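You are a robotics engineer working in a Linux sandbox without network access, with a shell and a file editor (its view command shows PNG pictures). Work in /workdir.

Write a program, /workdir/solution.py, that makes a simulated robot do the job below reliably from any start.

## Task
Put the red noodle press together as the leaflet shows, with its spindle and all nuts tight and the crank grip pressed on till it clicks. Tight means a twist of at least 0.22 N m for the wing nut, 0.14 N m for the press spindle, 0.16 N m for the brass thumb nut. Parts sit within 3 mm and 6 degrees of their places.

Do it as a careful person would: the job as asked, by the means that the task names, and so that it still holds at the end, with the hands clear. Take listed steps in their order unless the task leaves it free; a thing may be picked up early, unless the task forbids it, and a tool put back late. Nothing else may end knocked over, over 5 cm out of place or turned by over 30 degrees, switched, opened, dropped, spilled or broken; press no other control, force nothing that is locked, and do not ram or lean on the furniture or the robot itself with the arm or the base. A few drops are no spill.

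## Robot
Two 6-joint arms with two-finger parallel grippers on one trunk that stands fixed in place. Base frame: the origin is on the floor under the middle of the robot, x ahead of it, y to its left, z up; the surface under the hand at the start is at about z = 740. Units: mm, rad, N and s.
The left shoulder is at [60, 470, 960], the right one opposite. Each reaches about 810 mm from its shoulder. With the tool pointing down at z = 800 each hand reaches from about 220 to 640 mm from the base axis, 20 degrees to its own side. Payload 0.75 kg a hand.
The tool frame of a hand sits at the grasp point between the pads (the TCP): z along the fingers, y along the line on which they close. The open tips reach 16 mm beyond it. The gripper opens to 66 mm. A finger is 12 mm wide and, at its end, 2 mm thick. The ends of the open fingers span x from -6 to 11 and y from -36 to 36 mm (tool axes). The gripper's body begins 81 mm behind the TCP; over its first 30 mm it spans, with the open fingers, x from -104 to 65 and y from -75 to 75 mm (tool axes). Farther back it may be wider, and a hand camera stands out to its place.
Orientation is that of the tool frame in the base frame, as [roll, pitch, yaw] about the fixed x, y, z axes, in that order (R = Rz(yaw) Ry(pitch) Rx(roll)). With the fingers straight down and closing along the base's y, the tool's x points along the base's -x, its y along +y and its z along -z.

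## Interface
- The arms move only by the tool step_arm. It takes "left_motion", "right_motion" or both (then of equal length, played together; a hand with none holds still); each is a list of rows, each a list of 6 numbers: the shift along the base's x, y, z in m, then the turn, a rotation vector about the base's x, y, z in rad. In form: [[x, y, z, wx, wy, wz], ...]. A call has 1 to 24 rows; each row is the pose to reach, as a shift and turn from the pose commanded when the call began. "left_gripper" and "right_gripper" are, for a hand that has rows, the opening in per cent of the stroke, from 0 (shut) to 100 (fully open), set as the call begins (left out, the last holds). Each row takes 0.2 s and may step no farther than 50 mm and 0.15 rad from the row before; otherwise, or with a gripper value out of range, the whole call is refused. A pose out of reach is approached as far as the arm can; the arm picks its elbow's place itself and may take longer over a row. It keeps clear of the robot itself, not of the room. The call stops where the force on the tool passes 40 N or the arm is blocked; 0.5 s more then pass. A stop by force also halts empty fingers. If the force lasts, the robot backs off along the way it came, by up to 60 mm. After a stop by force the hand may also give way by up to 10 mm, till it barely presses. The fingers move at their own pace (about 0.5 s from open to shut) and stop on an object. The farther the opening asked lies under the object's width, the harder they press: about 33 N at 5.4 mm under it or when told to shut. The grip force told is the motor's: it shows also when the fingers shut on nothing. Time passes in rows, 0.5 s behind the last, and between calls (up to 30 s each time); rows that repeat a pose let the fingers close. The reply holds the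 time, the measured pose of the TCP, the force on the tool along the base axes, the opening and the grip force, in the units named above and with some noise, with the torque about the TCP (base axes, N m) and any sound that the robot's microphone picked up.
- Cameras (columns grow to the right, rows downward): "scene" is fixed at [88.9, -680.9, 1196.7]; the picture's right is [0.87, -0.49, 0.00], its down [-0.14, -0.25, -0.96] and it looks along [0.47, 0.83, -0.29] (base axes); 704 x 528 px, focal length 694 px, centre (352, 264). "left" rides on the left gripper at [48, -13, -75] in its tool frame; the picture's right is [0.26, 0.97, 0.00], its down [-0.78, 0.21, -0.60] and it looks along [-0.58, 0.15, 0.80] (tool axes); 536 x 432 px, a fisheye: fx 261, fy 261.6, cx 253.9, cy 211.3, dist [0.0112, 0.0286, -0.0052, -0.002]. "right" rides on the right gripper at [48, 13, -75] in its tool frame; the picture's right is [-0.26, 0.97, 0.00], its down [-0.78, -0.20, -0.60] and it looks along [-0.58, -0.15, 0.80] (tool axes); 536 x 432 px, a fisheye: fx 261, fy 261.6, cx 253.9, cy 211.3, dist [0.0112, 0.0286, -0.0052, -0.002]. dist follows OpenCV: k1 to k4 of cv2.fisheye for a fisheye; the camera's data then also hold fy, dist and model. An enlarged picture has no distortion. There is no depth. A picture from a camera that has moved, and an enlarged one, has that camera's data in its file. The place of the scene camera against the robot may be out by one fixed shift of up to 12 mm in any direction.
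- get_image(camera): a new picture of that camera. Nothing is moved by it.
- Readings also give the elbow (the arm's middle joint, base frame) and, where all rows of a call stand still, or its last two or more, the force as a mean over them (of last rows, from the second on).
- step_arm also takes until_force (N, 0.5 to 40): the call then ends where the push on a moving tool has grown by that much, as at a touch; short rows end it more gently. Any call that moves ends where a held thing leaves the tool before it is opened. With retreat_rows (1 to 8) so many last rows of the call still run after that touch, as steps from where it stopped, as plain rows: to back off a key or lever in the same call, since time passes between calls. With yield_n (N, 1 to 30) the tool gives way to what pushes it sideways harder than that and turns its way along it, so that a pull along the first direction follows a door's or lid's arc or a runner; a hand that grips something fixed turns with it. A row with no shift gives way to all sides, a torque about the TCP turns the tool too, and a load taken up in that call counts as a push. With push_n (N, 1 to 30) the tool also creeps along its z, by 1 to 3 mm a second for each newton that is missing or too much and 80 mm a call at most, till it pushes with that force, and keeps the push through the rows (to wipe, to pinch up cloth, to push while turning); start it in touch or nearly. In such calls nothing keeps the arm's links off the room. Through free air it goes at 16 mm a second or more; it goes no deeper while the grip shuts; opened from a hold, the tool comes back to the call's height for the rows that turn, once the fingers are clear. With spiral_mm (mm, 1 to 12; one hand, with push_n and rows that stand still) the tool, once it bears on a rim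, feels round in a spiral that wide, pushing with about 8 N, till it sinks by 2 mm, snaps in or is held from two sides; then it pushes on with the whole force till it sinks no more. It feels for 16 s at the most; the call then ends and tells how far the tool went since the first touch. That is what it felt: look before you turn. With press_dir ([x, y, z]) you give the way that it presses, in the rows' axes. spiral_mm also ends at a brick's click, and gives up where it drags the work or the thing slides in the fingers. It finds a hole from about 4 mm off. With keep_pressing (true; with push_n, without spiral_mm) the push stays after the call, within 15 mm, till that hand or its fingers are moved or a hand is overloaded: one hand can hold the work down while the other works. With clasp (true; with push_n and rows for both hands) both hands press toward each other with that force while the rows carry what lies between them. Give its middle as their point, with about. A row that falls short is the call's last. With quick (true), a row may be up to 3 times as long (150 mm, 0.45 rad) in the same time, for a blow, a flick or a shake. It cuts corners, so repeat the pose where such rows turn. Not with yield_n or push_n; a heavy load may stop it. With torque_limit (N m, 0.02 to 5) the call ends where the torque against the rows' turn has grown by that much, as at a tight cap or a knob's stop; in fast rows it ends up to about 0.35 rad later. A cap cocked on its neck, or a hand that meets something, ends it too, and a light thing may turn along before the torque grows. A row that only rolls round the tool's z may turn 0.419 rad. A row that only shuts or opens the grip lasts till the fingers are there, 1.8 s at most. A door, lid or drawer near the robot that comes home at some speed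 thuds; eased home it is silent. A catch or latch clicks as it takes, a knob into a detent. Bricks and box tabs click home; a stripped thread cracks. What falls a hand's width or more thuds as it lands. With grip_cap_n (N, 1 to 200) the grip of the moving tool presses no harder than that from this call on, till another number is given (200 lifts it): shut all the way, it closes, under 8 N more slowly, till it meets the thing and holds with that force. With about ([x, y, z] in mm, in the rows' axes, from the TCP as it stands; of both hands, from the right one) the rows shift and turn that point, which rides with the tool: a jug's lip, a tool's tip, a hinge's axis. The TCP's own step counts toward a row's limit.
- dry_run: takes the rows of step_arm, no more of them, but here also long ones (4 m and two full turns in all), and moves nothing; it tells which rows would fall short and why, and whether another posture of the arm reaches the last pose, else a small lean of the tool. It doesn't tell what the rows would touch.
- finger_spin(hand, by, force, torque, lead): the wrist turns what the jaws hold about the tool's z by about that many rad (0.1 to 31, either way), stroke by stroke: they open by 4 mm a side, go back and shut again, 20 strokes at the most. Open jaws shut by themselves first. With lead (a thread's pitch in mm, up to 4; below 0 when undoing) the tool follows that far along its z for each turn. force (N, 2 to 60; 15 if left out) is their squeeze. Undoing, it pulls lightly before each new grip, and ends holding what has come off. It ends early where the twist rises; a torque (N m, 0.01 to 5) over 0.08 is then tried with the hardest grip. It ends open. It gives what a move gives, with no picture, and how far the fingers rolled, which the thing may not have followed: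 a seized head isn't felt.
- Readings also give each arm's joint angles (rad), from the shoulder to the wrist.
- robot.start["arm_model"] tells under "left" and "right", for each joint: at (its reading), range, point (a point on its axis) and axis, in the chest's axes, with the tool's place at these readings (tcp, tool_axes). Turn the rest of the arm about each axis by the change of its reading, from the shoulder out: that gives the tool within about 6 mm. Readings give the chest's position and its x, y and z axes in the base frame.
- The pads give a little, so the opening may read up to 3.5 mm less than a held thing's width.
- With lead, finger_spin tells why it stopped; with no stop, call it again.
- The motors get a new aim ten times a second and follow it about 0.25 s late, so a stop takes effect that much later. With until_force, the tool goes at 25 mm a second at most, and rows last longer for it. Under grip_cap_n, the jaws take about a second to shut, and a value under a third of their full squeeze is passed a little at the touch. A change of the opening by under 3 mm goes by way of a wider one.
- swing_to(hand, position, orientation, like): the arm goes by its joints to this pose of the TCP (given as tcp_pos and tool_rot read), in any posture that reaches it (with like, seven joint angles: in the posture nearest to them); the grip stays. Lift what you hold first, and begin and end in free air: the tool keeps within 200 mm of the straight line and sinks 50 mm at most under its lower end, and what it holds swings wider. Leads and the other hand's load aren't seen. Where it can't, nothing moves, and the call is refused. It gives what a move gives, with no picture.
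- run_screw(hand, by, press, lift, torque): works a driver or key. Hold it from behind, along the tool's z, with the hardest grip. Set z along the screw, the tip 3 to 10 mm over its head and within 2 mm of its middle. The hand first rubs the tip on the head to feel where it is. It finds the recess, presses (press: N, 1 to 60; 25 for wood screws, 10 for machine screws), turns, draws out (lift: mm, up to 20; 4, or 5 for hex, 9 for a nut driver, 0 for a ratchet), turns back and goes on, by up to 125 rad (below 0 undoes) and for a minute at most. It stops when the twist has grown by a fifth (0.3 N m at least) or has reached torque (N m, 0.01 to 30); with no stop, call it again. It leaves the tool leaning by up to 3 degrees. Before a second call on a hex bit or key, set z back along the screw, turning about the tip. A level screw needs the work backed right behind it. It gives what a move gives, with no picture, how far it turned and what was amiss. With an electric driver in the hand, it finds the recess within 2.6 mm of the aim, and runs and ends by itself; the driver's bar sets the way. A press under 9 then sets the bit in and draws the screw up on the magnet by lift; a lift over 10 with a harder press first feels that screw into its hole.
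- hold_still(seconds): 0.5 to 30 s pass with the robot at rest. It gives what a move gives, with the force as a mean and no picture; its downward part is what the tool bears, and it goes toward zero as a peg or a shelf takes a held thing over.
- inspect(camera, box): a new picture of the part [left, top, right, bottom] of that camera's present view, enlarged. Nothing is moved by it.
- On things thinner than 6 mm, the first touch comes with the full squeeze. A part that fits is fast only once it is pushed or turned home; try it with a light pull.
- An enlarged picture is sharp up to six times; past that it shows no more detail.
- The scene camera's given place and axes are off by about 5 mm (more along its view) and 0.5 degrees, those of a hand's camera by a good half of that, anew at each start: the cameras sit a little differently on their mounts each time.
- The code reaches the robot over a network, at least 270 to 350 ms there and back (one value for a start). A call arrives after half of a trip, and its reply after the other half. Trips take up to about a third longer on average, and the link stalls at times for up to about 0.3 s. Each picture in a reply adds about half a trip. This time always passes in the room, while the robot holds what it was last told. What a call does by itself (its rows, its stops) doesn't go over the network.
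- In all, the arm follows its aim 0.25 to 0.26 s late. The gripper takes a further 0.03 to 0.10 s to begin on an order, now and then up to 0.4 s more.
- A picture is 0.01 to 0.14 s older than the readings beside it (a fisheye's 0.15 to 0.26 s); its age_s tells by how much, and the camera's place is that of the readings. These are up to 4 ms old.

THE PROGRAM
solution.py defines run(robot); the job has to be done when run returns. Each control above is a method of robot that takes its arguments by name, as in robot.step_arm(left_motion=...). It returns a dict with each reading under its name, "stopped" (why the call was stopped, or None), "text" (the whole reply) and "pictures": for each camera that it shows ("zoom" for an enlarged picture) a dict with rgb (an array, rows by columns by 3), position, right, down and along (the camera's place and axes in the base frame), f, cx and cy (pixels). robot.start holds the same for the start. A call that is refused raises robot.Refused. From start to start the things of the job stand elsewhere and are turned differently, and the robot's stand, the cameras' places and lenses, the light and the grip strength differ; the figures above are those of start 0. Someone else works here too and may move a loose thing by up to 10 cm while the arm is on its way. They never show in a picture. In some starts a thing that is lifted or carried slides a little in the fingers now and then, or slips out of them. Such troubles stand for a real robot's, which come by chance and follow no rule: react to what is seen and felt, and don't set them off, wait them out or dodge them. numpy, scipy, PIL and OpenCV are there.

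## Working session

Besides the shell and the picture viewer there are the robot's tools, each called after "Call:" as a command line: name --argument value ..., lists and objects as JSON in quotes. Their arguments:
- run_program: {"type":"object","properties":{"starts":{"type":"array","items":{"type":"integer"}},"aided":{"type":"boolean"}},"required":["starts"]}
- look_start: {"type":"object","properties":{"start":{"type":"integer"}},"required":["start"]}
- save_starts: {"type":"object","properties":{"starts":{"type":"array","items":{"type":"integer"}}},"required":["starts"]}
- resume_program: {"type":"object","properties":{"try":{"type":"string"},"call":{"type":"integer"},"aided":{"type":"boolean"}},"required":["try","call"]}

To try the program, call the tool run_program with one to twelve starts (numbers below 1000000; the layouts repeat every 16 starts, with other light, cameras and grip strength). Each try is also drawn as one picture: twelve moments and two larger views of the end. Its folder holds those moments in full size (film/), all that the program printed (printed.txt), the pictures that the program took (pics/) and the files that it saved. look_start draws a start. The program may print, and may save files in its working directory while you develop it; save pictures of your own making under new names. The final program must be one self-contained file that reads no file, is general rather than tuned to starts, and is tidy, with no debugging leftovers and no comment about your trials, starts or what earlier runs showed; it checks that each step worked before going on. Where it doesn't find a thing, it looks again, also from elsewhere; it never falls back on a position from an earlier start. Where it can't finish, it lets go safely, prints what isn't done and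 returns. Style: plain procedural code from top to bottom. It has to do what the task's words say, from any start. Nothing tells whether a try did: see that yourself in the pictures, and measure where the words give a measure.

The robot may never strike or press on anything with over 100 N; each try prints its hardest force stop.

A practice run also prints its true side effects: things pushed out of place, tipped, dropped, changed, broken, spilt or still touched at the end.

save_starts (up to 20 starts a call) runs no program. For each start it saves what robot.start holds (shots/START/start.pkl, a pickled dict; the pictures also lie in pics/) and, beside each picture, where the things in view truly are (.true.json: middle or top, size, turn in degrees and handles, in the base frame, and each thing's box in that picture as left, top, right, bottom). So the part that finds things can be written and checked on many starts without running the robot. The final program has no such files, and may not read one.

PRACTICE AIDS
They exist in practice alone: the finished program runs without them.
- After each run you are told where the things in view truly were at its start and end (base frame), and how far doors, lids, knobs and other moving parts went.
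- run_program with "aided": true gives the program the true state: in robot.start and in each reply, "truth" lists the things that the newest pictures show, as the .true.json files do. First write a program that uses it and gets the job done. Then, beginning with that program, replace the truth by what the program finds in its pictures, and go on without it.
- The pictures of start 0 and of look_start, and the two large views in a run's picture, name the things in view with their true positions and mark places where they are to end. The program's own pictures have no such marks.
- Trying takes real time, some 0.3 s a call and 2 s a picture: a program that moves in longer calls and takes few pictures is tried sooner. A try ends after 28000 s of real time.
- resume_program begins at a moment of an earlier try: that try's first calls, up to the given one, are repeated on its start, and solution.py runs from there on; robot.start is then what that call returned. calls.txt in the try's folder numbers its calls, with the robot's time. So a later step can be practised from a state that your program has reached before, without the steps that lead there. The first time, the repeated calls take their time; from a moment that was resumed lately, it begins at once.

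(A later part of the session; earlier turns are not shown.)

```bash
cd /workdir; ls; wc -l src/*; cat dev.py
```

```text
dev.py
mont.py
pics
runs
shots
solution.py
src
start0
   69 src/a_base.py
   63 src/b_shapes.py
  182 src/c_fit.py
   60 src/d_parts.py
  128 src/e_arm.py
  178 src/f_move.py
  143 src/g_look.py
   26 src/kin0.py
  849 total
import pickle,glob,json,sys,time
for f in sorted(glob.glob('/workdir/src/[a-y]_*.py')): exec(compile(open(f).read(),f,'exec'))
np.set_printoptions(suppress=True,linewidth=200,precision=2)
def draw(view,bodies,others=(),im=None,col=(0,255,0),scale=2,gamma=0.8):
    if im is None: im=cv2.resize((255*(view['rgb'][:,:,::-1]/255.)**gamma).astype(np.uint8),None,fx=scale,fy=scale,interpolation=cv2.INTER_CUBIC)
    if bodies:
        P,T=visible_edges(view,bodies,others,count=700)
        for u in (project(view,P)+0.5)*scale-0.5: cv2.circle(im,tuple(int(round(a*4)) for a in u),3,col,-1,cv2.LINE_AA,2)
    return im
def sheet(ims,cols,path='/tmp/a.png',width=1600):
    h=max(i.shape[0] for i in ims); w=max(i.shape[1] for i in ims); W=np.zeros((h*((len(ims)+cols-1)//cols),w*cols,3),np.uint8)
    for k,i in enumerate(ims): W[k//cols*h:k//cols*h+i.shape[0],k%cols*w:k%cols*w+i.shape[1]]=i
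    if W.shape[1]>width: W=cv2.resize(W,None,fx=width/W.shape[1],fy=width/W.shape[1],interpolation=cv2.INTER_AREA)
    cv2.imwrite(path,W)
def loadpic(p):
    c=json.load(open(p[:-4]+'.json')); c={k:(np.array(v) if isinstance(v,list) else v) for k,v in c.items()}; c['rgb']=cv2.imread(p)[:,:,::-1].copy(); return prepare(c)
```

```bash
cd /workdir; cat src/a_base.py src/b_shapes.py src/c_fit.py src/d_parts.py
```

```text
"""Assemble the noodle press with two soft arms, guided by their hand cameras.

Lengths are in mm, angles in rad, poses are 4 x 4 matrices.
"""
import cv2
import numpy as np
from scipy.optimize import least_squares
from scipy.sparse.csgraph import dijkstra
from scipy.spatial import ConvexHull
from scipy.spatial.transform import Rotation

TABLE = 740.0
HANDS = ("left", "right")
UP = np.array([0.0, 0.0, 1.0])
DEG = np.pi / 180


# ---------------------------------------------------------------- poses

def frame(position=(0, 0, 0), turn=(0, 0, 0)):
    """The pose with this position and rotation vector."""
    pose = np.eye(4)
    pose[:3, :3] = cv2.Rodrigues(np.array(turn, float))[0]
    pose[:3, 3] = position
    return pose


def upright(x, y, z, yaw=0.0):
    return frame((x, y, z), (0, 0, yaw))


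def inverse(pose):
    back = np.eye(4)
    back[:3, :3] = pose[:3, :3].T
    back[:3, 3] = -pose[:3, :3].T @ pose[:3, 3]
    return back


def carry(pose, points):
    return np.asarray(points, float) @ pose[:3, :3].T + pose[:3, 3]


def rotation_vector(pose):
    return Rotation.from_matrix(pose[:3, :3]).as_rotvec()


def yaw_of(pose):
    return np.arctan2(pose[1, 0] - pose[0, 1], pose[0, 0] + pose[1, 1])


def lean_of(pose):
    return np.arccos(np.clip(pose[2, 2], -1, 1))


def wrap(angle, period=2 * np.pi):
    return (angle + period / 2) % period - period / 2


def about(pivot, shift=(0, 0, 0), turn=(0, 0, 0)):
    """The motion that turns about the pivot and then shifts."""
    motion = frame(turn=turn)
    motion[:3, 3] = np.asarray(pivot) + shift - motion[:3, :3] @ pivot
    return motion


def length(vector):
    return np.linalg.norm(vector, axis=-1)


# ---------------------------------------------------------------- shapes
# A shape holds its edges (points and tangents), its round flanks, whose outline depends
# on the view, convex solids that hide what lies behind them, and blocks to keep clear of
# (middle, half sizes and the radius by which they are widened sideways).

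def shape(*pieces):
    return {key: [item for piece in pieces for item in piece.get(key, [])]
            for key in ("edges", "flanks", "solids", "blocks")}


def solid(corners):
    planes = ConvexHull(corners).equations
    return planes[np.unique(planes.round(4), axis=0, return_index=True)[1]]


def circle(radius, z, x=0.0, y=0.0, lobes=0.0):
    """A level circle; with lobes its radius swells by that share eight times round."""
    angle = np.linspace(0, 2 * np.pi, int(8 * radius) + 8, endpoint=False)
    ring = radius * (1 + lobes * np.cos(8 * angle)) * np.exp(1j * angle)
    step = (np.roll(ring, -1) - np.roll(ring, 1)) / 2
    return {"edges": [np.c_[x + ring.real, y + ring.imag, z + 0 * angle, step.real, step.imag, 0 * angle]]}


def line(start, end):
    start, end = np.array(start, float), np.array(end, float)
    count = int(length(end - start) + 0.37) + 1
    share = (np.arange(count)[:, None] + 0.5) / count
    return {"edges": [np.c_[start + share * (end - start), np.tile((end - start) / count, (count, 1))]]}


def lathe(profile, x=0.0, y=0.0, rims=None):
    """A turned body from (radius, z) pairs; rims lists the pairs that show as edges."""
    pieces = [circle(*profile[i], x, y) for i in (range(len(profile)) if rims is None else rims)]
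    ring = np.exp(2j * np.pi * np.arange(16) / 16)
    for (r0, z0), (r1, z1) in zip(profile, profile[1:]):
        if z1 > z0:
            corners = [(x + r * c.real, y + r * c.imag, z) for r, z in ((r0, z0), (r1, z1)) for c in ring]
            pieces.append({"flanks": [(x, y, r0, z0, r1, z1)], "solids": [solid(corners)],
                           "blocks": [(x, y, (z0 + z1) / 2, 0, 0, (z1 - z0) / 2, max(r0, r1))]})
    return shape(*pieces)


def prism(outline, z0, z1, pose=np.eye(4)):
    low, high = (carry(pose, [(x, y, z) for x, y in outline]) for z in (z0, z1))
    lines = [line(a, b) for ring in (low, high) for a, b in zip(ring, np.roll(ring, 1, 0))]
    lines += [line(a, b) for a, b in zip(low, high)]
    corners = np.r_[low, high]
    block = np.r_[(corners.max(0) + corners.min(0)) / 2, np.ptp(corners, axis=0) / 2, 0]
    return shape({"solids": [solid(corners)], "blocks": [block]}, *lines)


def hoop(inner, outer, z0, z1):
    """A flat ring, open in the middle."""
    turns = np.exp(2j * np.pi * np.arange(17) / 16)
    sectors = [solid([(r * c.real, r * c.imag, z) for r in (inner + 0.6, outer) for c in pair for z in (z0, z1)])
               for pair in zip(turns, turns[1:])]
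    return shape({**lathe([(outer, z0), (outer, z1)]), "solids": sectors}, circle(inner, z0), circle(inner, z1))


def box(x0, x1, y0, y1, z0, z1):
    return prism([(x0, y0), (x1, y0), (x1, y1), (x0, y1)], z0, z1)


# ---------------------------------------------------------------- fitting shapes to pictures

def prepare(picture):
    """Add the camera's pose and the colour gradients to a picture."""
    view = dict(picture)
    view["pose"] = np.eye(4)
    view["pose"][:3, :3] = Rotation.from_matrix(np.c_[view["right"], view["down"], view["along"]]).as_matrix()
    view["pose"][:3, 3] = view["position"]
    view["tone"] = cv2.GaussianBlur(view["rgb"].astype(np.float32) + 25, (0, 0), 0.9)
    return view


def project(view, points):
    x, y, z = np.moveaxis(carry(inverse(view["pose"]), points), -1, 0)
    if view.get("model") == "fisheye":
        radius = np.hypot(x, y) + 1e-9
        angle = np.arctan2(radius, z)
        scale = angle * np.polyval(np.r_[view["dist"][::-1], 1], np.minimum(angle, 1.5) ** 2) / radius
    else:
        scale = 1 / np.maximum(z, 1e-3)
    return np.stack([view["cx"] - 0.5 + view["f"] * x * scale,
                     view["cy"] - 0.5 + view.get("fy", view["f"]) * y * scale], -1)


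def hidden(eye, points, bodies):
    """Which points lie behind any of the bodies (shape, pose), seen from the eye."""
    result = np.zeros(len(points), bool)
    for body, pose in bodies:
        local, source = carry(inverse(pose), points), carry(inverse(pose), eye)
        for planes in body["solids"]:
            near = local @ planes[:, :3].T + planes[:, 3] + 0.15
            far = source @ planes[:, :3].T + planes[:, 3] + 0.15
            crossing = near / np.where(near == far, 1e-9, near - far)
            enter = np.where(near > 0, np.where(far < 0, crossing, 2), 0).max(1)
            leave = np.where((near <= 0) & (far > 0), crossing, 1).min(1)
            result |= enter < leave
    return result


def outline(body, eye):
    """Edge points and tangents of a shape for an eye given in its own frame."""
    edges = list(body["edges"])
    for x, y, r0, z0, r1, z1 in body["flanks"]:
        towards = complex(eye[0] - x, eye[1] - y)
        cos = (r0 + (r1 - r0) / (z1 - z0) * (eye[2] - z0)) / (abs(towards) + 1e-9)
        if abs(cos) < 1:
            for side in (1, -1):
                out = np.exp(1j * (np.angle(towards) + side * np.arccos(cos)))
                edges += line((x + r0 * out.real, y + r0 * out.imag, z0),
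                              (x + r1 * out.real, y + r1 * out.imag, z1))["edges"]
    edges = np.concatenate(edges)
    return edges[:, :3], edges[:, 3:]


def visible_edges(view, bodies, others=(), count=500):
    """About count evenly spread points on the visible edges of the bodies, with their tangents."""
    eye = view["pose"][:3, 3]
    found = []
    for body, pose in bodies:
        points, tangents = outline(body, carry(inverse(pose), eye))
        found.append(np.c_[carry(pose, points), tangents @ pose[:3, :3].T])
    points, tangents = np.hsplit(np.concatenate(found), 2)
    pixels = project(view, points)
    inside = np.all((pixels > 4) & (pixels < np.array(view["tone"].shape[1::-1]) - 5), axis=1)
    travel = np.cumsum(length(project(view, points + tangents) - pixels) * inside)
    spacing = max(travel[-1] / (2 * count), 2.0)
    chosen = np.flatnonzero(np.diff(travel // spacing, prepend=0) > 0)
    chosen = chosen[~hidden(eye, points[chosen], list(bodies) + list(others))]
    return points[chosen], tangents[chosen]


def image_normals(view, points, tangents):
    pixels = project(view, points)
    along = project(view, points + 0.1 * tangents) - pixels
    along /= length(along)[:, None] + 1e-12
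    return pixels, along[:, ::-1] * (1, -1)


def edge_peaks(view, pixels, normals, reach):
    """Offsets and strengths of the colour steps along each normal."""
    steps = np.arange(-reach - 2, reach + 3)
    profile = 0
    for aside in (-2, 0, 2):
        spots = pixels[:, None] + steps[:, None] * normals[:, None] + aside * (normals[:, None, ::-1] * (1, -1))
        profile = profile + cv2.remap(view["tone"], spots.astype(np.float32), None, cv2.INTER_LINEAR,
                                      borderMode=cv2.BORDER_REPLICATE)
    change = (profile[:, 2:] - profile[:, :-2]) / 2
    slope = length(change)
    before, here, after = slope[:, :-2], slope[:, 1:-1], slope[:, 2:]
    contrast = length(change[:, 1:-1] / profile[:, 2:-2])
    peak = (here >= before) & (here > after) & (contrast > 0.012)
    offsets = steps[2:-2] + 0.5 * (before - after) / np.where(peak, before - 2 * here + after, 1)
    return offsets, peak * contrast / (contrast + 0.04)


def fit(view, bodies, pivot, freedom, others=(), reaches=(10, 5, 3), start=None):
    """Move the bodies together till their edges lie on those of the picture.

    Each row of freedom is one standard deviation of a possible (shift, turn) about the pivot.
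    Returns the motion, the share of edge points that found an edge, and the covariance of
    the shift and turn.
    """
    amounts = np.zeros(len(freedom)) if start is None else np.array(start, float)
    share, information = 0.0, np.eye(len(freedom))

    def motion_of(values):
        return about(pivot, *np.split(values @ freedom, 2))

    for reach in reaches:
        motion = motion_of(amounts)
        points, tangents = visible_edges(view, [(body, motion @ pose) for body, pose in bodies], others)
        if len(points) < 12:
            return motion, 0.0, freedom.T @ freedom
        pixels, normals = image_normals(view, points, tangents)
        offsets, strength = edge_peaks(view, pixels, normals, reach)
        points = carry(inverse(motion), points)
        slopes = np.stack([((project(view, carry(motion_of(amounts + 1e-3 * unit), points)) - pixels) * normals).sum(1)
                           for unit in np.eye(len(freedom))], 1) * 1e3
        rows, change = np.arange(len(points)), np.zeros(len(freedom))
        for width in np.geomspace(0.6 * reach, max(0.25 * reach, 0.9), 6):
            gaps = offsets - (slopes @ change)[:, None]
            liking = strength * np.exp(-0.5 * (gaps / width) ** 2)
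            best = liking.argmax(1)
            weights = liking[rows, best] / (3 * width) ** 2
            information = slopes.T @ (slopes * weights[:, None]) + np.eye(len(freedom))
            change = np.linalg.solve(information, slopes.T @ (weights * offsets[rows, best]) - amounts)
        amounts += change
        share = (strength * np.exp(-0.5 * ((offsets - (slopes @ change)[:, None]) / 1.2) ** 2)).max(1).mean()
    return motion_of(amounts), share, freedom.T @ np.linalg.inv(information) @ freedom


def edge_field(view, shrink):
    """How strongly each pixel of the shrunk picture is an edge, for 12 directions of the normal."""
    key = ("field", shrink)
    if key not in view:
        tone = cv2.resize(np.log(view["tone"]), None, fx=1 / shrink, fy=1 / shrink, interpolation=cv2.INTER_AREA)
        gx, gy = (cv2.Sobel(tone, cv2.CV_32F, *order, scale=1 / 8) for order in ((1, 0), (0, 1)))
        xx, yy, xy = (gx * gx).sum(2), (gy * gy).sum(2), (gx * gy).sum(2)
        power = np.sqrt(xx + yy)
        power = power / (power + 0.04) / (xx + yy + 1e-9)
        angles = np.arange(12, dtype=np.float32) * np.float32(np.pi / 6)
        view[key] = np.stack([power * ((xx - yy) * np.cos(a) + 2 * xy * np.sin(a)) for a in angles])
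    return view[key]


def edge_scores(view, pixels, normals, shrink):
    """Mean agreement of the picture's edges with sets of pixels (..., point, 2) and their normals."""
    field = edge_field(view, shrink)
    bins = np.rint(np.arctan2(normals[..., 1], normals[..., 0]) * 12 / np.pi).astype(int) % 12
    column, row = np.moveaxis(((pixels + 0.5) / shrink).astype(int), -1, 0)
    inside = (column >= 0) & (column < field.shape[2]) & (row >= 0) & (row < field.shape[1])
    return (field[bins, row * inside, column * inside] * inside).mean(-1)


def locate(view, bodies, pivot, freedom, others=(), tries=3):
    """Like fit, but first searches the whole range that the freedom allows."""
    points, tangents = visible_edges(view, bodies, others, count=160)
    if len(points) < 12:
        return np.eye(4), 0.0, freedom.T @ freedom
    pixels, normals = image_normals(view, points, tangents)
    flow = np.stack([project(view, carry(about(pivot, *np.split(1e-3 * row, 2)), points)) - pixels
                     for row in freedom]) * 1e3
    modes, spread, _ = np.linalg.svd((flow * normals).sum(2) / np.sqrt(len(points)), full_matrices=False)
    for shrink in (2, 3, 4, 6, 8, 12):
        halves = np.floor(2.5 * spread / (0.8 * shrink)).astype(int)
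        if np.prod(2 * halves + 1.0) < 25000:
            break
    grid = np.stack(np.meshgrid(*[np.arange(-n, n + 1) * 0.8 * shrink / (s + 1e-9)
                                  for n, s in zip(halves, spread)]), -1).reshape(-1, len(spread))
    grid = grid[length(grid) < 3.2]
    moved = pixels + np.tensordot(grid @ modes.T, flow, 1)
    scores = edge_scores(view, moved, normals, shrink) - 0.004 * length(grid) ** 2
    results = []
    for _ in range(tries):
        best = scores.argmax()
        if np.isinf(scores[best]):
            break
        results.append(fit(view, bodies, pivot, freedom, others, (2 * shrink + 2, shrink + 2, 3), modes @ grid[best]))
        scores[length((grid - grid[best]) * spread) < 2 * shrink] = -np.inf
    return max(results, key=lambda result: result[1])


# ---------------------------------------------------------------- the things of the job
# Each stands upright on z = 0 of its own frame. The stand's x points away from the robot.

POST_Y = 58.0
SQUARE = [(1, 1), (1, -1), (-1, -1), (-1, 1)]
ON_EDGE = frame(turn=(np.pi / 2, 0, 0))
WING = [(7, 2.1), (18.6, 8.3), (19.8, 18.5), (16.5, 21.6), (6.6, 12)]

CORES = {
    "sieve": shape(lathe([(35, 0), (35, 14)]), circle(31.5, 14)),
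    "die": lathe([(20.3, 0), (20.3, 6), (27, 6), (27, 16), (20.8, 16), (20.8, 25.5), (18.8, 28)], rims=[0, 2, 3, 5, 6]),
    "ring": hoop(21.3, 27, 0, 6.8),
    "barrel": shape(lathe([(26, 0), (26, 75)]), circle(22.7, 75)),
    "piston": lathe([(19.5, 0), (21, 1.8), (21, 33.1), (20.3, 34)], rims=[1, 2]),
    "cross head": shape(lathe([(12, 16), (12, 20)]), circle(7.3, 20)),
    "wing nut": shape(lathe([(8, 0), (8, 12)]), circle(4.7, 12)),
    "spindle": shape(lathe([(5.8, 0), (5.8, 86), (14, 86), (14, 102)], rims=[0, 2, 3]),
                     lathe([(3.8, 120), (3.8, 133), (3, 134)], rims=[2])),
    "wheel": shape(hoop(38, 45, 0, 10), lathe([(13, 0), (13, 22)], rims=[1])),
    "thumb nut": shape(lathe([(9, 0), (9, 7), (13.4, 7), (13.4, 18), (11.7, 20)], rims=[0, 2, 4]), circle(4.1, 20)),
    "crank grip": lathe([(8, 0), (8, 22), (9, 29.7), (6, 36)], rims=[0, 3]),
    "tub": lathe([(26, 0), (26, 56), (28, 56), (28, 68)], rims=[0, 2, 3]),
}
SHAPES = {
    **CORES,
    "sieve": shape(CORES["sieve"], box(-88, -33, -6.8, 6.8, 0, 16.6)),
    "cross head": shape(CORES["cross head"], box(-15, 15, -73, 73, 0, 16),
                        circle(4.8, 16, 0, POST_Y), circle(4.8, 16, 0, -POST_Y)),
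    "wing nut": shape(CORES["wing nut"],
                      *[prism([(side * x, z) for x, z in WING], -1.7, 1.7, ON_EDGE) for side in (1, -1)]),
    "spindle": shape(CORES["spindle"], box(-4.9, 4.9, -4.9, 4.9, 102, 120)),
    "wheel": shape(CORES["wheel"], lathe([(3.2, 10), (3.2, 30)], 40.5, 0),
                   *[line((5.4 * a, 5.4 * b, 22), (5.4 * b, -5.4 * a, 22)) for a, b in SQUARE],
                   *[prism([(12, -3.7), (38.5, -3.7), (38.5, 3.7), (12, 3.7)], 1, 7.6, upright(0, 0, 0, k * np.pi / 2))
                     for k in range(4)]),
    "thumb nut": shape(lathe([(9, 0), (9, 7), (13.4, 7), (13.4, 18), (11.5, 20)], rims=[0]),
                       *[circle(r, z, lobes=-0.03) for r, z in ((13.6, 7), (13.6, 18), (11.7, 20), (4.1, 20))]),
    "block": box(-30, 30, -30, 30, 0, 49),
    "stand": shape(box(-54.7, 54.7, -89.5, 89.5, 0, 8), box(-36, 36, -72, 72, 62.3, 72), circle(21, 72),
                   *[lathe([(4.3, 8), (4.3, 10.4)], 43 * a, 78 * b, [1]) for a, b in SQUARE],
                   *[piece for side in (1, -1) for piece in (
                       box(-29.6, 29.6, side * 50.3, side * 65.3, 8, 62.3),
                       box(-39.8, 35.5, side * 36.5, side * 40.2, 8, 14.8),
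                       lathe([(6.3, 72), (6.3, 200.2), (3.7, 200.2), (3.7, 229), (2.9, 230)],
                             0, side * POST_Y, [0, 1, 4]))]),
}
# The turn after which a thing looks the same again; round things aren't listed.
PERIODS = {"sieve": 2 * np.pi, "cross head": np.pi, "wing nut": np.pi, "spindle": np.pi / 2,
           "wheel": 2 * np.pi, "thumb nut": np.pi / 4, "block": np.pi / 2, "stand": np.pi}


def kind_of(name):
    return name.rstrip(" 0123456789")


def bodies_of(job, without=()):
    """(shape, pose) of all things that stand on the table or sit on the press."""
    return [(SHAPES[kind_of(name)], pose) for name, pose in job["things"].items() if name not in without]
```

```bash
cd /workdir; cat src/e_arm.py src/f_move.py src/g_look.py
```

```text
# ---------------------------------------------------------------- the arm and the room it needs
# Joints: waist, shoulder, elbow, forearm roll, wrist pitch, wrist roll.

UPPER_ARM, FOREARM, HAND = np.array([59.55, 0, 300]), 300.0, 199.74
JOINT_AXES = (2, 1, 1, 2, 1, 2)
JOINT_LOW = np.array([-2.6, -1.6, 0.55, -2.8, 0.28, -2.8])
JOINT_HIGH = np.array([2.6, 1.15, 2.9, 2.8, 2.05, 2.8])
STROKE = 66.0


def turning(axis, angles):
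    """Poses turned by the angles about one of the coordinate axes."""
    poses = np.tile(np.eye(4), np.shape(angles) + (1, 1))
    a, b = (axis + 1) % 3, (axis + 2) % 3
    poses[..., a, a] = poses[..., b, b] = np.cos(angles)
    poses[..., b, a] = np.sin(angles)
    poses[..., a, b] = -poses[..., b, a]
    return poses


def links(arm, joints):
    """The frame behind each joint, and last that of the tool."""
    frames, pose = [], frame(arm["shoulder"])
    for index, reach in enumerate((0 * UP, UPPER_ARM, FOREARM * UP, 0 * UP, 0 * UP, HAND * UP)):
        frames.append(pose @ turning(JOINT_AXES[index], joints[..., index]))
        pose = frames[-1] @ frame(reach)
    return frames + [pose]


def tool_at(arm, joints):
    return links(arm, joints)[-1]


def joints_for(arm, poses):
    """The joints that give the tool these poses, with the elbow up and the wrist bent forward."""
    wrist = poses[..., :3, 3] - HAND * poses[..., :3, 2] - arm["shoulder"]
    upper, kink = length(UPPER_ARM), np.arctan2(UPPER_ARM[0], UPPER_ARM[2])
    waist = np.arctan2(wrist[..., 1], wrist[..., 0])
    bend = np.arccos(np.clip((length(wrist) ** 2 - upper ** 2 - FOREARM ** 2) / (2 * upper * FOREARM), -1, 1))
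    rise = (np.arctan2(length(wrist[..., :2]), wrist[..., 2])
            - np.arctan2(FOREARM * np.sin(bend), upper + FOREARM * np.cos(bend)))
    rest = turning(1, -rise - bend) @ turning(2, -waist) @ poses
    return np.stack([waist, rise - kink, bend + kink, np.arctan2(rest[..., 1, 2], rest[..., 0, 2]),
                     np.arccos(np.clip(rest[..., 2, 2], -1, 1)), np.arctan2(rest[..., 2, 1], -rest[..., 2, 0])], -1)


def in_range(joints):
    return np.all((joints > JOINT_LOW) & (joints < JOINT_HIGH), axis=-1)


def strain(joints):
    """A cost for postures in which the arm is nearly stretched or the wrist nearly straight."""
    return (3 * np.maximum(1.15 - joints[..., 2], 0) ** 2 + 3 * np.maximum(0.7 - joints[..., 4], 0) ** 2
            + 0.05 * joints[..., 3] ** 2 + 0.02 * joints[..., 5] ** 2)


def heading(azimuth, tilt):
    """The tool's turn with its fingers tilted from straight down toward the azimuth, camera below."""
    return turning(2, azimuth) @ turning(1, np.pi - np.asarray(tilt))


def shifted(poses, shift):
    poses = np.array(poses) + np.zeros(np.shape(shift)[:-1] + (4, 4))
    poses[..., :3, 3] += shift
    return poses


def finger_corners(opening, z):
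    """The corners of both fingers' sections at the given z of the tool."""
    wide = np.interp(z, (-81, -60, -52, 16), (22, 26, 28, 6))
    inner, outer = np.interp(z, (-81, 16), (7, 0)), np.interp(z, (-81, -48, 16), (26, 26, 2))
    return np.array([[(x * wide, side * (opening / 2 + y), z) for x in (-1, 1) for y in (inner, outer)]
                     for side in (1, -1)])


def fingers(opening):
    """The fingers as a shape that hides things, drawn a little thicker than they are."""
    corners = np.concatenate([finger_corners(opening, z) for z in (-81, -52, 16)], 1)
    swell = 1.2 * np.array([(a, b, c) for a, b in SQUARE for c in (1, -1)])
    return shape({"solids": [solid((finger[:, None] + swell).reshape(-1, 3)) for finger in corners]})


def hand_balls(arm, opening):
    """Balls (x, y, z, radius) in the tool frame that cover the hand."""
    corners = np.stack([finger_corners(opening, z) for z in np.linspace(-80, 16, 13)])
    points = np.concatenate([corners, (corners[:, :, :2] + corners[:, :, 2:]) / 2], 2).reshape(-1, 3)
    rail = [(x, y, -93, 13) for x in (-10, 10) for y in np.linspace(-66, 66, 9)]
    wrist = [(0, 0, -115, 34), (-10, 0, -135, 34), (0, 0, -165, 32), (0, 0, -200, 36), (-50, 0, -125, 22)]
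    housing = [(x, y, z, 17) for x, z in ((-72, -130), (-90, -115), (-92, -128)) for y in (-10, 10)]
    camera = [(55, arm["lens"][1, 3], -80, 12), (38, arm["lens"][1, 3], -80, 7), (26, arm["lens"][1, 3], -82, 7)]
    return np.r_[np.c_[points, np.zeros(len(points))], rail, wrist, housing, camera]


def distance_to(bodies, points):
    """Signed distance of the points from the nearest of the bodies."""
    nearest = np.full(points.shape[:-1], 1e3)
    for body, pose in bodies:
        blocks = np.array(body["blocks"])
        local = carry(inverse(pose), points)
        near = length(local) < (length(blocks[:, :3]) + length(blocks[:, 3:6]) + blocks[:, 6]).max() + 70
        beyond = abs(local[near][:, None] - blocks[:, :3]) - blocks[:, 3:6]
        aside = length(np.maximum(beyond[..., :2], 0)) + np.minimum(beyond[..., :2].max(-1), 0) - blocks[:, 6]
        gaps = np.stack([aside, beyond[..., 2]], -1)
        gaps = length(np.maximum(gaps, 0)) + np.minimum(gaps.max(-1), 0)
        nearest[near] = np.minimum(nearest[near], gaps.min(-1))
    return nearest


def clearance(job, arm, joints, opening, bodies, load=None):
    """For each posture, the least room between the arm, with its load (name, pose in the tool), and all else."""
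    frames = links(arm, joints)
    balls = hand_balls(arm, opening)
    tips = balls[:, 2] > -10
    if load:
        points = carry(load[1], np.concatenate(SHAPES[kind_of(load[0])]["edges"])[::9, :3])
        balls = np.r_[balls, np.c_[points, np.zeros(len(points))]]
        tips = np.r_[tips, np.zeros(len(points), bool)]
    centres = np.einsum("...ij,nj->...ni", frames[-1][..., :3, :3], balls[:, :3]) + frames[-1][..., None, :3, 3]
    share = np.array([[0.4], [0.55], [0.7], [0.85]])
    forearm = frames[2][..., None, :3, 3] * (1 - share) + frames[3][..., None, :3, 3] * share
    centres = np.concatenate([centres, forearm], -2)
    radii, tips = np.r_[balls[:, 3], [40] * 4], np.r_[tips, [False] * 4]
    x, y, z = np.moveaxis(carry(inverse(job["things"]["stand"]), centres), -1, 0)
    # The fingertips may come near the table; the leaflet leans behind the stand and a cupboard stands beside it.
    surroundings = np.minimum.reduce([z + 8 * tips, 175 + 0.45 * z - x, np.maximum.reduce([370 - y, z - 260, -60 - x])])
    return (np.minimum(distance_to(bodies, centres), surroundings) - radii).min(-1)


# ---------------------------------------------------------------- moving
# An arm's true joints are its readings plus fixed offsets, which are found from pictures.
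# Its soft motors are aimed past the goal by their sag and, in the way they turn, their friction.

FRICTION = np.array([0.0048, 0.0105, 0.0115, 0.004, 0.005, 0.008])
SOFTNESS = np.array([0, 0.033, 0.035, 0.12, 0.07, 0.27]) / 1000


class Setback(Exception):
    """A step didn't work out; the text tells what was seen or felt."""


def sag(arm, joints):
    frames = links(arm, joints)
    weight = frames[-1][..., :3, :] @ (-12, 0, -125, 1)
    return SOFTNESS * np.stack([(np.cross(weight - pose[..., :3, 3], -UP) * pose[..., :3, axis]).sum(-1)
                                for pose, axis in zip(frames, JOINT_AXES)], -1)


def take_readings(job, reply):
    for hand, arm in job["arms"].items():
        read = np.array(reply[hand + "_joint angles"])[[0, 1, 3, 4, 5, 6]] * arm["signs"]
        pose = frame(reply[hand + "_tcp_pos"], Rotation.from_euler("xyz", reply[hand + "_tool_rot"]).as_rotvec())
        finer = joints_for(arm, pose)
        arm["read"] = finer if abs(finer - read).max() < 0.02 else read
        arm["opening"] = reply[hand + "_gripper_width"]
        arm["force"], arm["moment"] = np.array(reply[hand + "_force"]), np.array(reply[hand + "_moment"])
    return reply


def joints_now(arm):
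    return arm["read"] + arm["offsets"]


def tool_now(arm):
    return tool_at(arm, joints_now(arm))


def forget_aim(arm):
    """After a stop the motors' aim is no longer known; take it that they rest where they are."""
    arm["aim"], arm["drag"], arm["drift"] = arm["read"] - sag(arm, arm["read"]), np.zeros(6), np.zeros(6)


def drive(job, arm, path, opening=None, wait=0, since=None, **options):
    """Run through the true joints of the path, a row each, after wait rows for the fingers to move.

    In touch with something the arm lags behind, so since gives the goal of the move before.
    """
    path = np.reshape(path, (-1, 6))
    aims, before = [arm["aim"]] * wait, joints_now(arm) if since is None else since
    for joints in path:
        arm["drag"] = np.clip(arm["drag"] + (joints - before) / 0.0012, -1, 1)
        aims.append(joints - arm["offsets"] - sag(arm, joints) + FRICTION * arm["drag"] - arm["drift"])
        before = joints
    if opening is not None:
        options[arm["hand"] + "_gripper"] = float(np.clip(100 * opening / STROKE, 0, 100))
    rows, most = [], 2.9 if options.get("quick") else 0.97
    for start, end in zip([arm["aim"]] + aims, aims):
        a, b = tool_at(arm, start), tool_at(arm, end)
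        count = int(max(length((b - a)[:3, 3]) / 48, length(rotation_vector(b @ inverse(a))) / 0.147) / most) + 1
        rows += [start + (end - start) * (k + 1) / count for k in range(count)]
    while rows:
        origin, batch, rows = tool_at(arm, arm["aim"]), rows[:24], rows[24:]
        motion = [np.r_[(pose - origin)[:3, 3] / 1000, rotation_vector(pose @ inverse(origin))].tolist()
                  for pose in tool_at(arm, np.array(batch))]
        reply = take_readings(job, job["robot"].step_arm(**{arm["hand"] + "_motion": motion}, **options))
        arm["aim"] = batch[-1]
        if reply["stopped"]:
            forget_aim(arm)
            break
    return reply


def straight(arm, start, end, step=12.0):
    """The joints along the straight way between two poses of the tool, the start left out."""
    shift, turn = (end - start)[:3, 3], rotation_vector(end @ inverse(start))
    count = int(max(length(shift), 250 * length(turn)) / step) + 1
    return joints_for(arm, np.array([about(start[:3, 3], shift * k / count, turn * k / count) @ start
                                     for k in range(1, count + 1)]))


def sweep(arm, start, end, step):
    """Evenly spaced joints from start to end, so that the tool goes about step mm between them."""
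    poses = tool_at(arm, np.linspace(start, end, 9))
    travel = max(max(length((b - a)[:3, 3]), 310 * length(rotation_vector(b @ inverse(a))))
                 for a, b in zip(poses, poses[1:]))
    count = int(max(8 * travel, 150 * abs(end - start).max()) / step) + 1
    return np.linspace(start, end, count + 1)[1:]


def glide(job, arm, pose, step=12.0, **options):
    return drive(job, arm, straight(arm, tool_now(arm), pose, step), **options)


def settle(job, arm, pose, within, point=(0, 0, 8), tries=5):
    """Go to the pose in free air and nudge till the given point of the tool is that near; returns its miss."""
    goal = joints_for(arm, pose)
    for _ in range(tries):
        before = joints_now(arm)
        if glide(job, arm, pose)["stopped"]:
            raise Setback("the hand met something")
        miss = length(carry(tool_now(arm), point) - carry(pose, point))
        if miss < within:
            break
        arm["drift"] += np.clip(joints_now(arm) - goal, -0.02, 0.02) * np.where(abs(goal - before) > 0.001, 0.6, 0.3)
    return miss


def route(job, arm, goal, opening):
    """Waypoints in joints from here to the goal that keep clear of everything known."""
    bodies, start = bodies_of(job), joints_now(arm)
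    stops = [start, goal]
    for end in (start, goal):
        pose = tool_at(arm, end)
        inward = (arm["shoulder"] - pose[:3, 3]) * (1, 1, 0)
        for shift in (40 * UP, 100 * UP - 30 * pose[:3, 2], 30 * UP - 90 * pose[:3, 2], (-110, 0, 30), (-170, 0, 90),
                      160 * UP + 0.1 * inward, 280 * UP + 0.25 * inward, 60 * UP + 0.25 * inward):
            stops.append(joints_for(arm, shifted(pose, shift)))
    stops += [joints_for(arm, shifted(heading(0, 0.3), (x, y, 1080))) for x in (220, 330)
              for y in (0.2 * arm["shoulder"][1], 0.7 * arm["shoulder"][1])]
    stops = np.array(stops[:2] + [joints for joints in stops[2:] if in_range(joints)])
    room = np.minimum(clearance(job, arm, stops, opening, bodies, arm["load"]), 22)
    usable = [0, 1] + [index for index in range(2, len(stops)) if room[index] > 10]
    stops, room = stops[usable], room[usable]
    costs = length((stops[:, None] - stops) * (500, 450, 350, 120, 200, 100)) + 60
    checked = set()
    while True:
        way, previous = dijkstra(np.where(np.isinf(costs), 0, costs), indices=0, return_predecessors=True)
        if np.isinf(way[1]):
            raise Setback("there is no clear way for the hand")
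        chain = [1]
        while chain[0]:
            chain.insert(0, previous[chain[0]])
        legs = [leg for leg in zip(chain, chain[1:]) if leg not in checked]
        if not legs:
            return stops[chain]
        for a, b in legs:
            path = sweep(arm, stops[a], stops[b], 12)
            gone = 12 * np.arange(1, len(path) + 1)
            wanted = np.minimum(np.minimum(room[a] - 2 + 0.12 * gone, room[b] - 2 + 0.12 * (gone[-1] - gone)), 18)
            if np.any(clearance(job, arm, path, opening, bodies, arm["load"]) < wanted):
                costs[a, b] = np.inf
            checked.add((a, b))


def travel(job, arm, pose, opening=None):
    """Take the tool to the pose by a clear way, with the other arm out of it."""
    stops = route(job, arm, joints_for(arm, pose), arm["opening"] if opening is None else opening)
    path = [sweep(arm, a, b, 24 if arm["load"] else 38) for a, b in zip(stops, stops[1:])]
    arm["drift"] *= 0.5
    return drive(job, arm, np.concatenate(path), opening)


def rest_pose(arm):
    side = np.sign(arm["shoulder"][1])
    return shifted(heading(-side * 0.35, 0.3), arm["shoulder"] + (230, -side * 80, 120))


def park(job, arm):
    if length((tool_now(arm) - rest_pose(arm))[:3, 3]) > 40:
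        travel(job, arm, rest_pose(arm))


def start_job(robot):
    job = {"robot": robot, "arms": {}, "things": {}, "sightings": [], "fitted": []}
    for hand in HANDS:
        job["arms"][hand] = {
            "hand": hand, "signs": np.array([-1, 1, 1, -1, 1, -1]) if hand == "left" else np.ones(6),
            "shoulder": np.add(robot.start["arm_model"][hand]["point"][1], robot.start["chest position"]).round(),
            "offsets": np.zeros(6), "mount": np.eye(4), "load": None}
    take_readings(job, robot.start)
    for hand, arm in job["arms"].items():
        arm["lens"] = inverse(tool_at(arm, arm["read"])) @ prepare(robot.start["pictures"][hand])["pose"]
        arm["optics"] = {key: value for key, value in robot.start["pictures"][hand].items() if key != "rgb"}
        forget_aim(arm)
    return job


# ---------------------------------------------------------------- looking

def camera_now(arm):
    return {**arm["optics"], "pose": tool_now(arm) @ arm["mount"] @ arm["lens"]}


def place_view(arm, view):
    """Give a hand camera's view its true pose, as far as the arm is calibrated by now."""
    tool = tool_at(arm, view["read"] + arm["offsets"]) @ arm["mount"]
    view["pose"] = tool @ inverse(tool_at(arm, view["read"])) @ view["told"]
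    view["fingers"] = [(fingers(view["opening"]), tool_at(arm, view["read"] + arm["offsets"]))]
    return view


def photograph(job, arm, points=None, border=12):
    """A view from the hand's camera, enlarged to the given points if these lie close enough together."""
    if points is not None:
        pixels = np.clip(project(camera_now(arm), points), 0, (536, 432))
        middle, half = (pixels.max(0) + pixels.min(0)) / 2, np.maximum(np.ptp(pixels, axis=0) / 2 + border, 40)
    if points is None or half.max() > 175:
        picture = job["robot"].get_image(camera=arm["hand"])["pictures"][arm["hand"]]
    else:
        window = np.clip(np.r_[middle - half, middle + half], 0, (536, 432, 536, 432))
        picture = job["robot"].inspect(camera=arm["hand"], box=[int(v) for v in window])["pictures"]["zoom"]
    view = prepare(picture)
    view.update(hand=arm["hand"], read=arm["read"], opening=arm["opening"], told=view["pose"])
    return place_view(arm, view)


def ball_points(middle, radius):
    return middle + radius * np.r_[np.eye(3), -np.eye(3)]


def viewpoint(job, arm, target, distance, elevation, swing=0.0, roll=0.0):
    """The pose of the tool that comes nearest to seeing the target from the wished side, above the fingertips."""
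    radial = np.arctan2(*(target - arm["shoulder"])[1::-1])
    changes = np.stack(np.meshgrid(np.arange(-4, 5) * 0.15, np.arange(-4, 4) * 0.1, np.arange(4) * 0.15), -1).reshape(-1, 3)
    turns = heading(radial + swing + changes[:, 0], np.pi / 2 - elevation - changes[:, 1] - 0.3) @ turning(2, roll)
    sight = turns[:, :3, :3] @ (-np.sin(0.3), 0, np.cos(0.3))
    poses = shifted(turns, target - sight * distance * (1 + changes[:, 2:]) - turns[:, :3, :3] @ arm["lens"][:3, 3])
    joints = joints_for(arm, poses)
    costs = np.where(in_range(joints), (changes ** 2) @ (1, 2, 2) + 0.3 * strain(joints), np.inf)
    for index in np.argsort(costs)[:80]:
        if (np.isfinite(costs[index]) and poses[index, 2, 3] > TABLE + job["headroom"]
                and clearance(job, arm, joints[index], STROKE, bodies_of(job), arm["load"]) > 30):
            return poses[index]
    return None


def view_from(job, arm, target, distance, elevation, swing=0.0, roll=0.0, spread=0.5):
    """Go to such a viewpoint and take in what lies within the spread (rad) of the target."""
    pose = viewpoint(job, arm, target, distance, elevation, swing, roll)
    if pose is None:
        return None
    travel(job, arm, pose, None if arm["load"] else STROKE)
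    return photograph(job, arm, ball_points(target, spread * length(target - camera_now(arm)["pose"][:3, 3])), 0)


def calibrate(job):
    """Find the stand's place, the joints' offsets and the cameras' seats that best explain all sightings."""
    stand = job["things"]["stand"]
    spreads = np.r_[15, 15, 0.1, np.tile([0.03] * 3 + [0.08] * 3 + [2.5] * 3 + [0.005] * 3, 2)]
    start = job.setdefault("calibration", np.zeros(27))
    guess = job.setdefault("stand guess", stand)

    def apply(values):
        values = values * spreads
        job["things"]["stand"] = upright(*(guess[:2, 3] + values[:2]), TABLE, yaw_of(guess) + values[2])
        for arm, own in zip(job["arms"].values(), values[3:].reshape(2, 12)):
            arm["offsets"], arm["mount"] = own[:6], about(arm["lens"][:3, 3], own[6:9], own[9:])

    def misfit(values):
        apply(values)
        gaps = [values]
        for hand, read, seen, weights in job["sightings"]:
            arm = job["arms"][hand]
            gap = tool_at(arm, read + arm["offsets"]) @ arm["mount"] @ seen @ inverse(job["things"]["stand"])
            pivot = tool_at(arm, read)[:3, 3]
            gaps.append(weights @ np.r_[carry(gap, pivot) - pivot, rotation_vector(gap)])
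        return np.concatenate(gaps)

    job["calibration"] = least_squares(misfit, start, loss="soft_l1", f_scale=2, ftol=1e-4).x
    apply(job["calibration"])


def sight_stand(job, arm, view):
    """Find the stand in a hand camera's view and let that improve the calibration."""
    known = sum(sighting[0] == arm["hand"] for sighting in job["sightings"])
    doubt = (1.0, 0.4, 0.25)[min(known, 2)]
    pivot, stand = tool_at(arm, view["read"])[:3, 3], job["things"]["stand"]
    for scale in (doubt, 1.3):
        motion, share, spread = locate(view, [(SHAPES["stand"], stand)], pivot,
                                       scale * np.diag([12, 12, 9, 0.06, 0.06, 0.06]), view["fingers"], 8)
        if share > 0.52:
            tool = tool_at(arm, view["read"] + arm["offsets"]) @ arm["mount"]
            weights = np.linalg.inv(np.linalg.cholesky(spread + np.diag([0.4] * 3 + [0.002] * 3) ** 2))
            job["sightings"].append((arm["hand"], view["read"], inverse(tool) @ motion @ stand, weights))
            calibrate(job)
            return True
    return False


def table_scores(view, body, spots, yaw, shrink, screens):
    """How well the body, standing at each of the spots (x, y, z), agrees with the view; NaN where unseen."""
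    scores = np.full(len(spots), np.nan)
    cells = np.unique(spots[:, :2] // 90, axis=0, return_inverse=True)[1].ravel()
    middle = np.array(body["blocks"])[:, 2].mean() * UP
    pixels = project(view, spots + middle)
    seen = np.all((pixels > 10) & (pixels < np.array(view["tone"].shape[1::-1]) - 10), axis=1)
    seen[seen] = ~hidden(view["pose"][:3, 3], spots[seen] + middle, screens)
    for cell in np.unique(cells[seen]):
        chosen = seen & (cells == cell)
        centre = spots[chosen].mean(0)
        points, tangents = visible_edges(view, [(body, upright(*centre, yaw))], count=60)
        if len(points) > 10:
            pixels, normals = image_normals(view, points, tangents)
            flow = np.stack([project(view, points + axis) - pixels for axis in np.eye(3)[:2]])
            scores[chosen] = edge_scores(view, pixels + np.tensordot((spots[chosen] - centre)[:, :2], flow, 1),
                                         normals, shrink)
    return scores


def table_grid(x0, x1, y0, y1, step, z=TABLE):
    return np.stack(np.meshgrid(np.arange(x0, x1, step), np.arange(y0, y1, step), z), -1).reshape(-1, 3)


def find_stand(job):
    """Find the stand roughly from the scene camera."""
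    view = prepare(job["robot"].start["pictures"]["scene"])
    spots = table_grid(300, 760, -400, 450, 5.0)
    trials = []
    for yaw in np.arange(-30, 31, 6) * DEG:
        scores = np.nan_to_num(table_scores(view, SHAPES["stand"], spots, yaw, 3, []))
        trials.append((scores.max(), upright(*spots[scores.argmax()], yaw)))
    results = []
    for _, pose in sorted(trials, key=lambda trial: -trial[0])[:4]:
        motion, share, _ = locate(view, [(SHAPES["stand"], pose)], pose[:3, 3], np.diag([6, 6, 6, 0.01, 0.01, 0.05]))
        results.append((share, motion @ pose))
    share, pose = max(results, key=lambda result: result[0])
    job["things"]["stand"] = upright(*pose[:2, 3], TABLE, yaw_of(pose))
    return share
```

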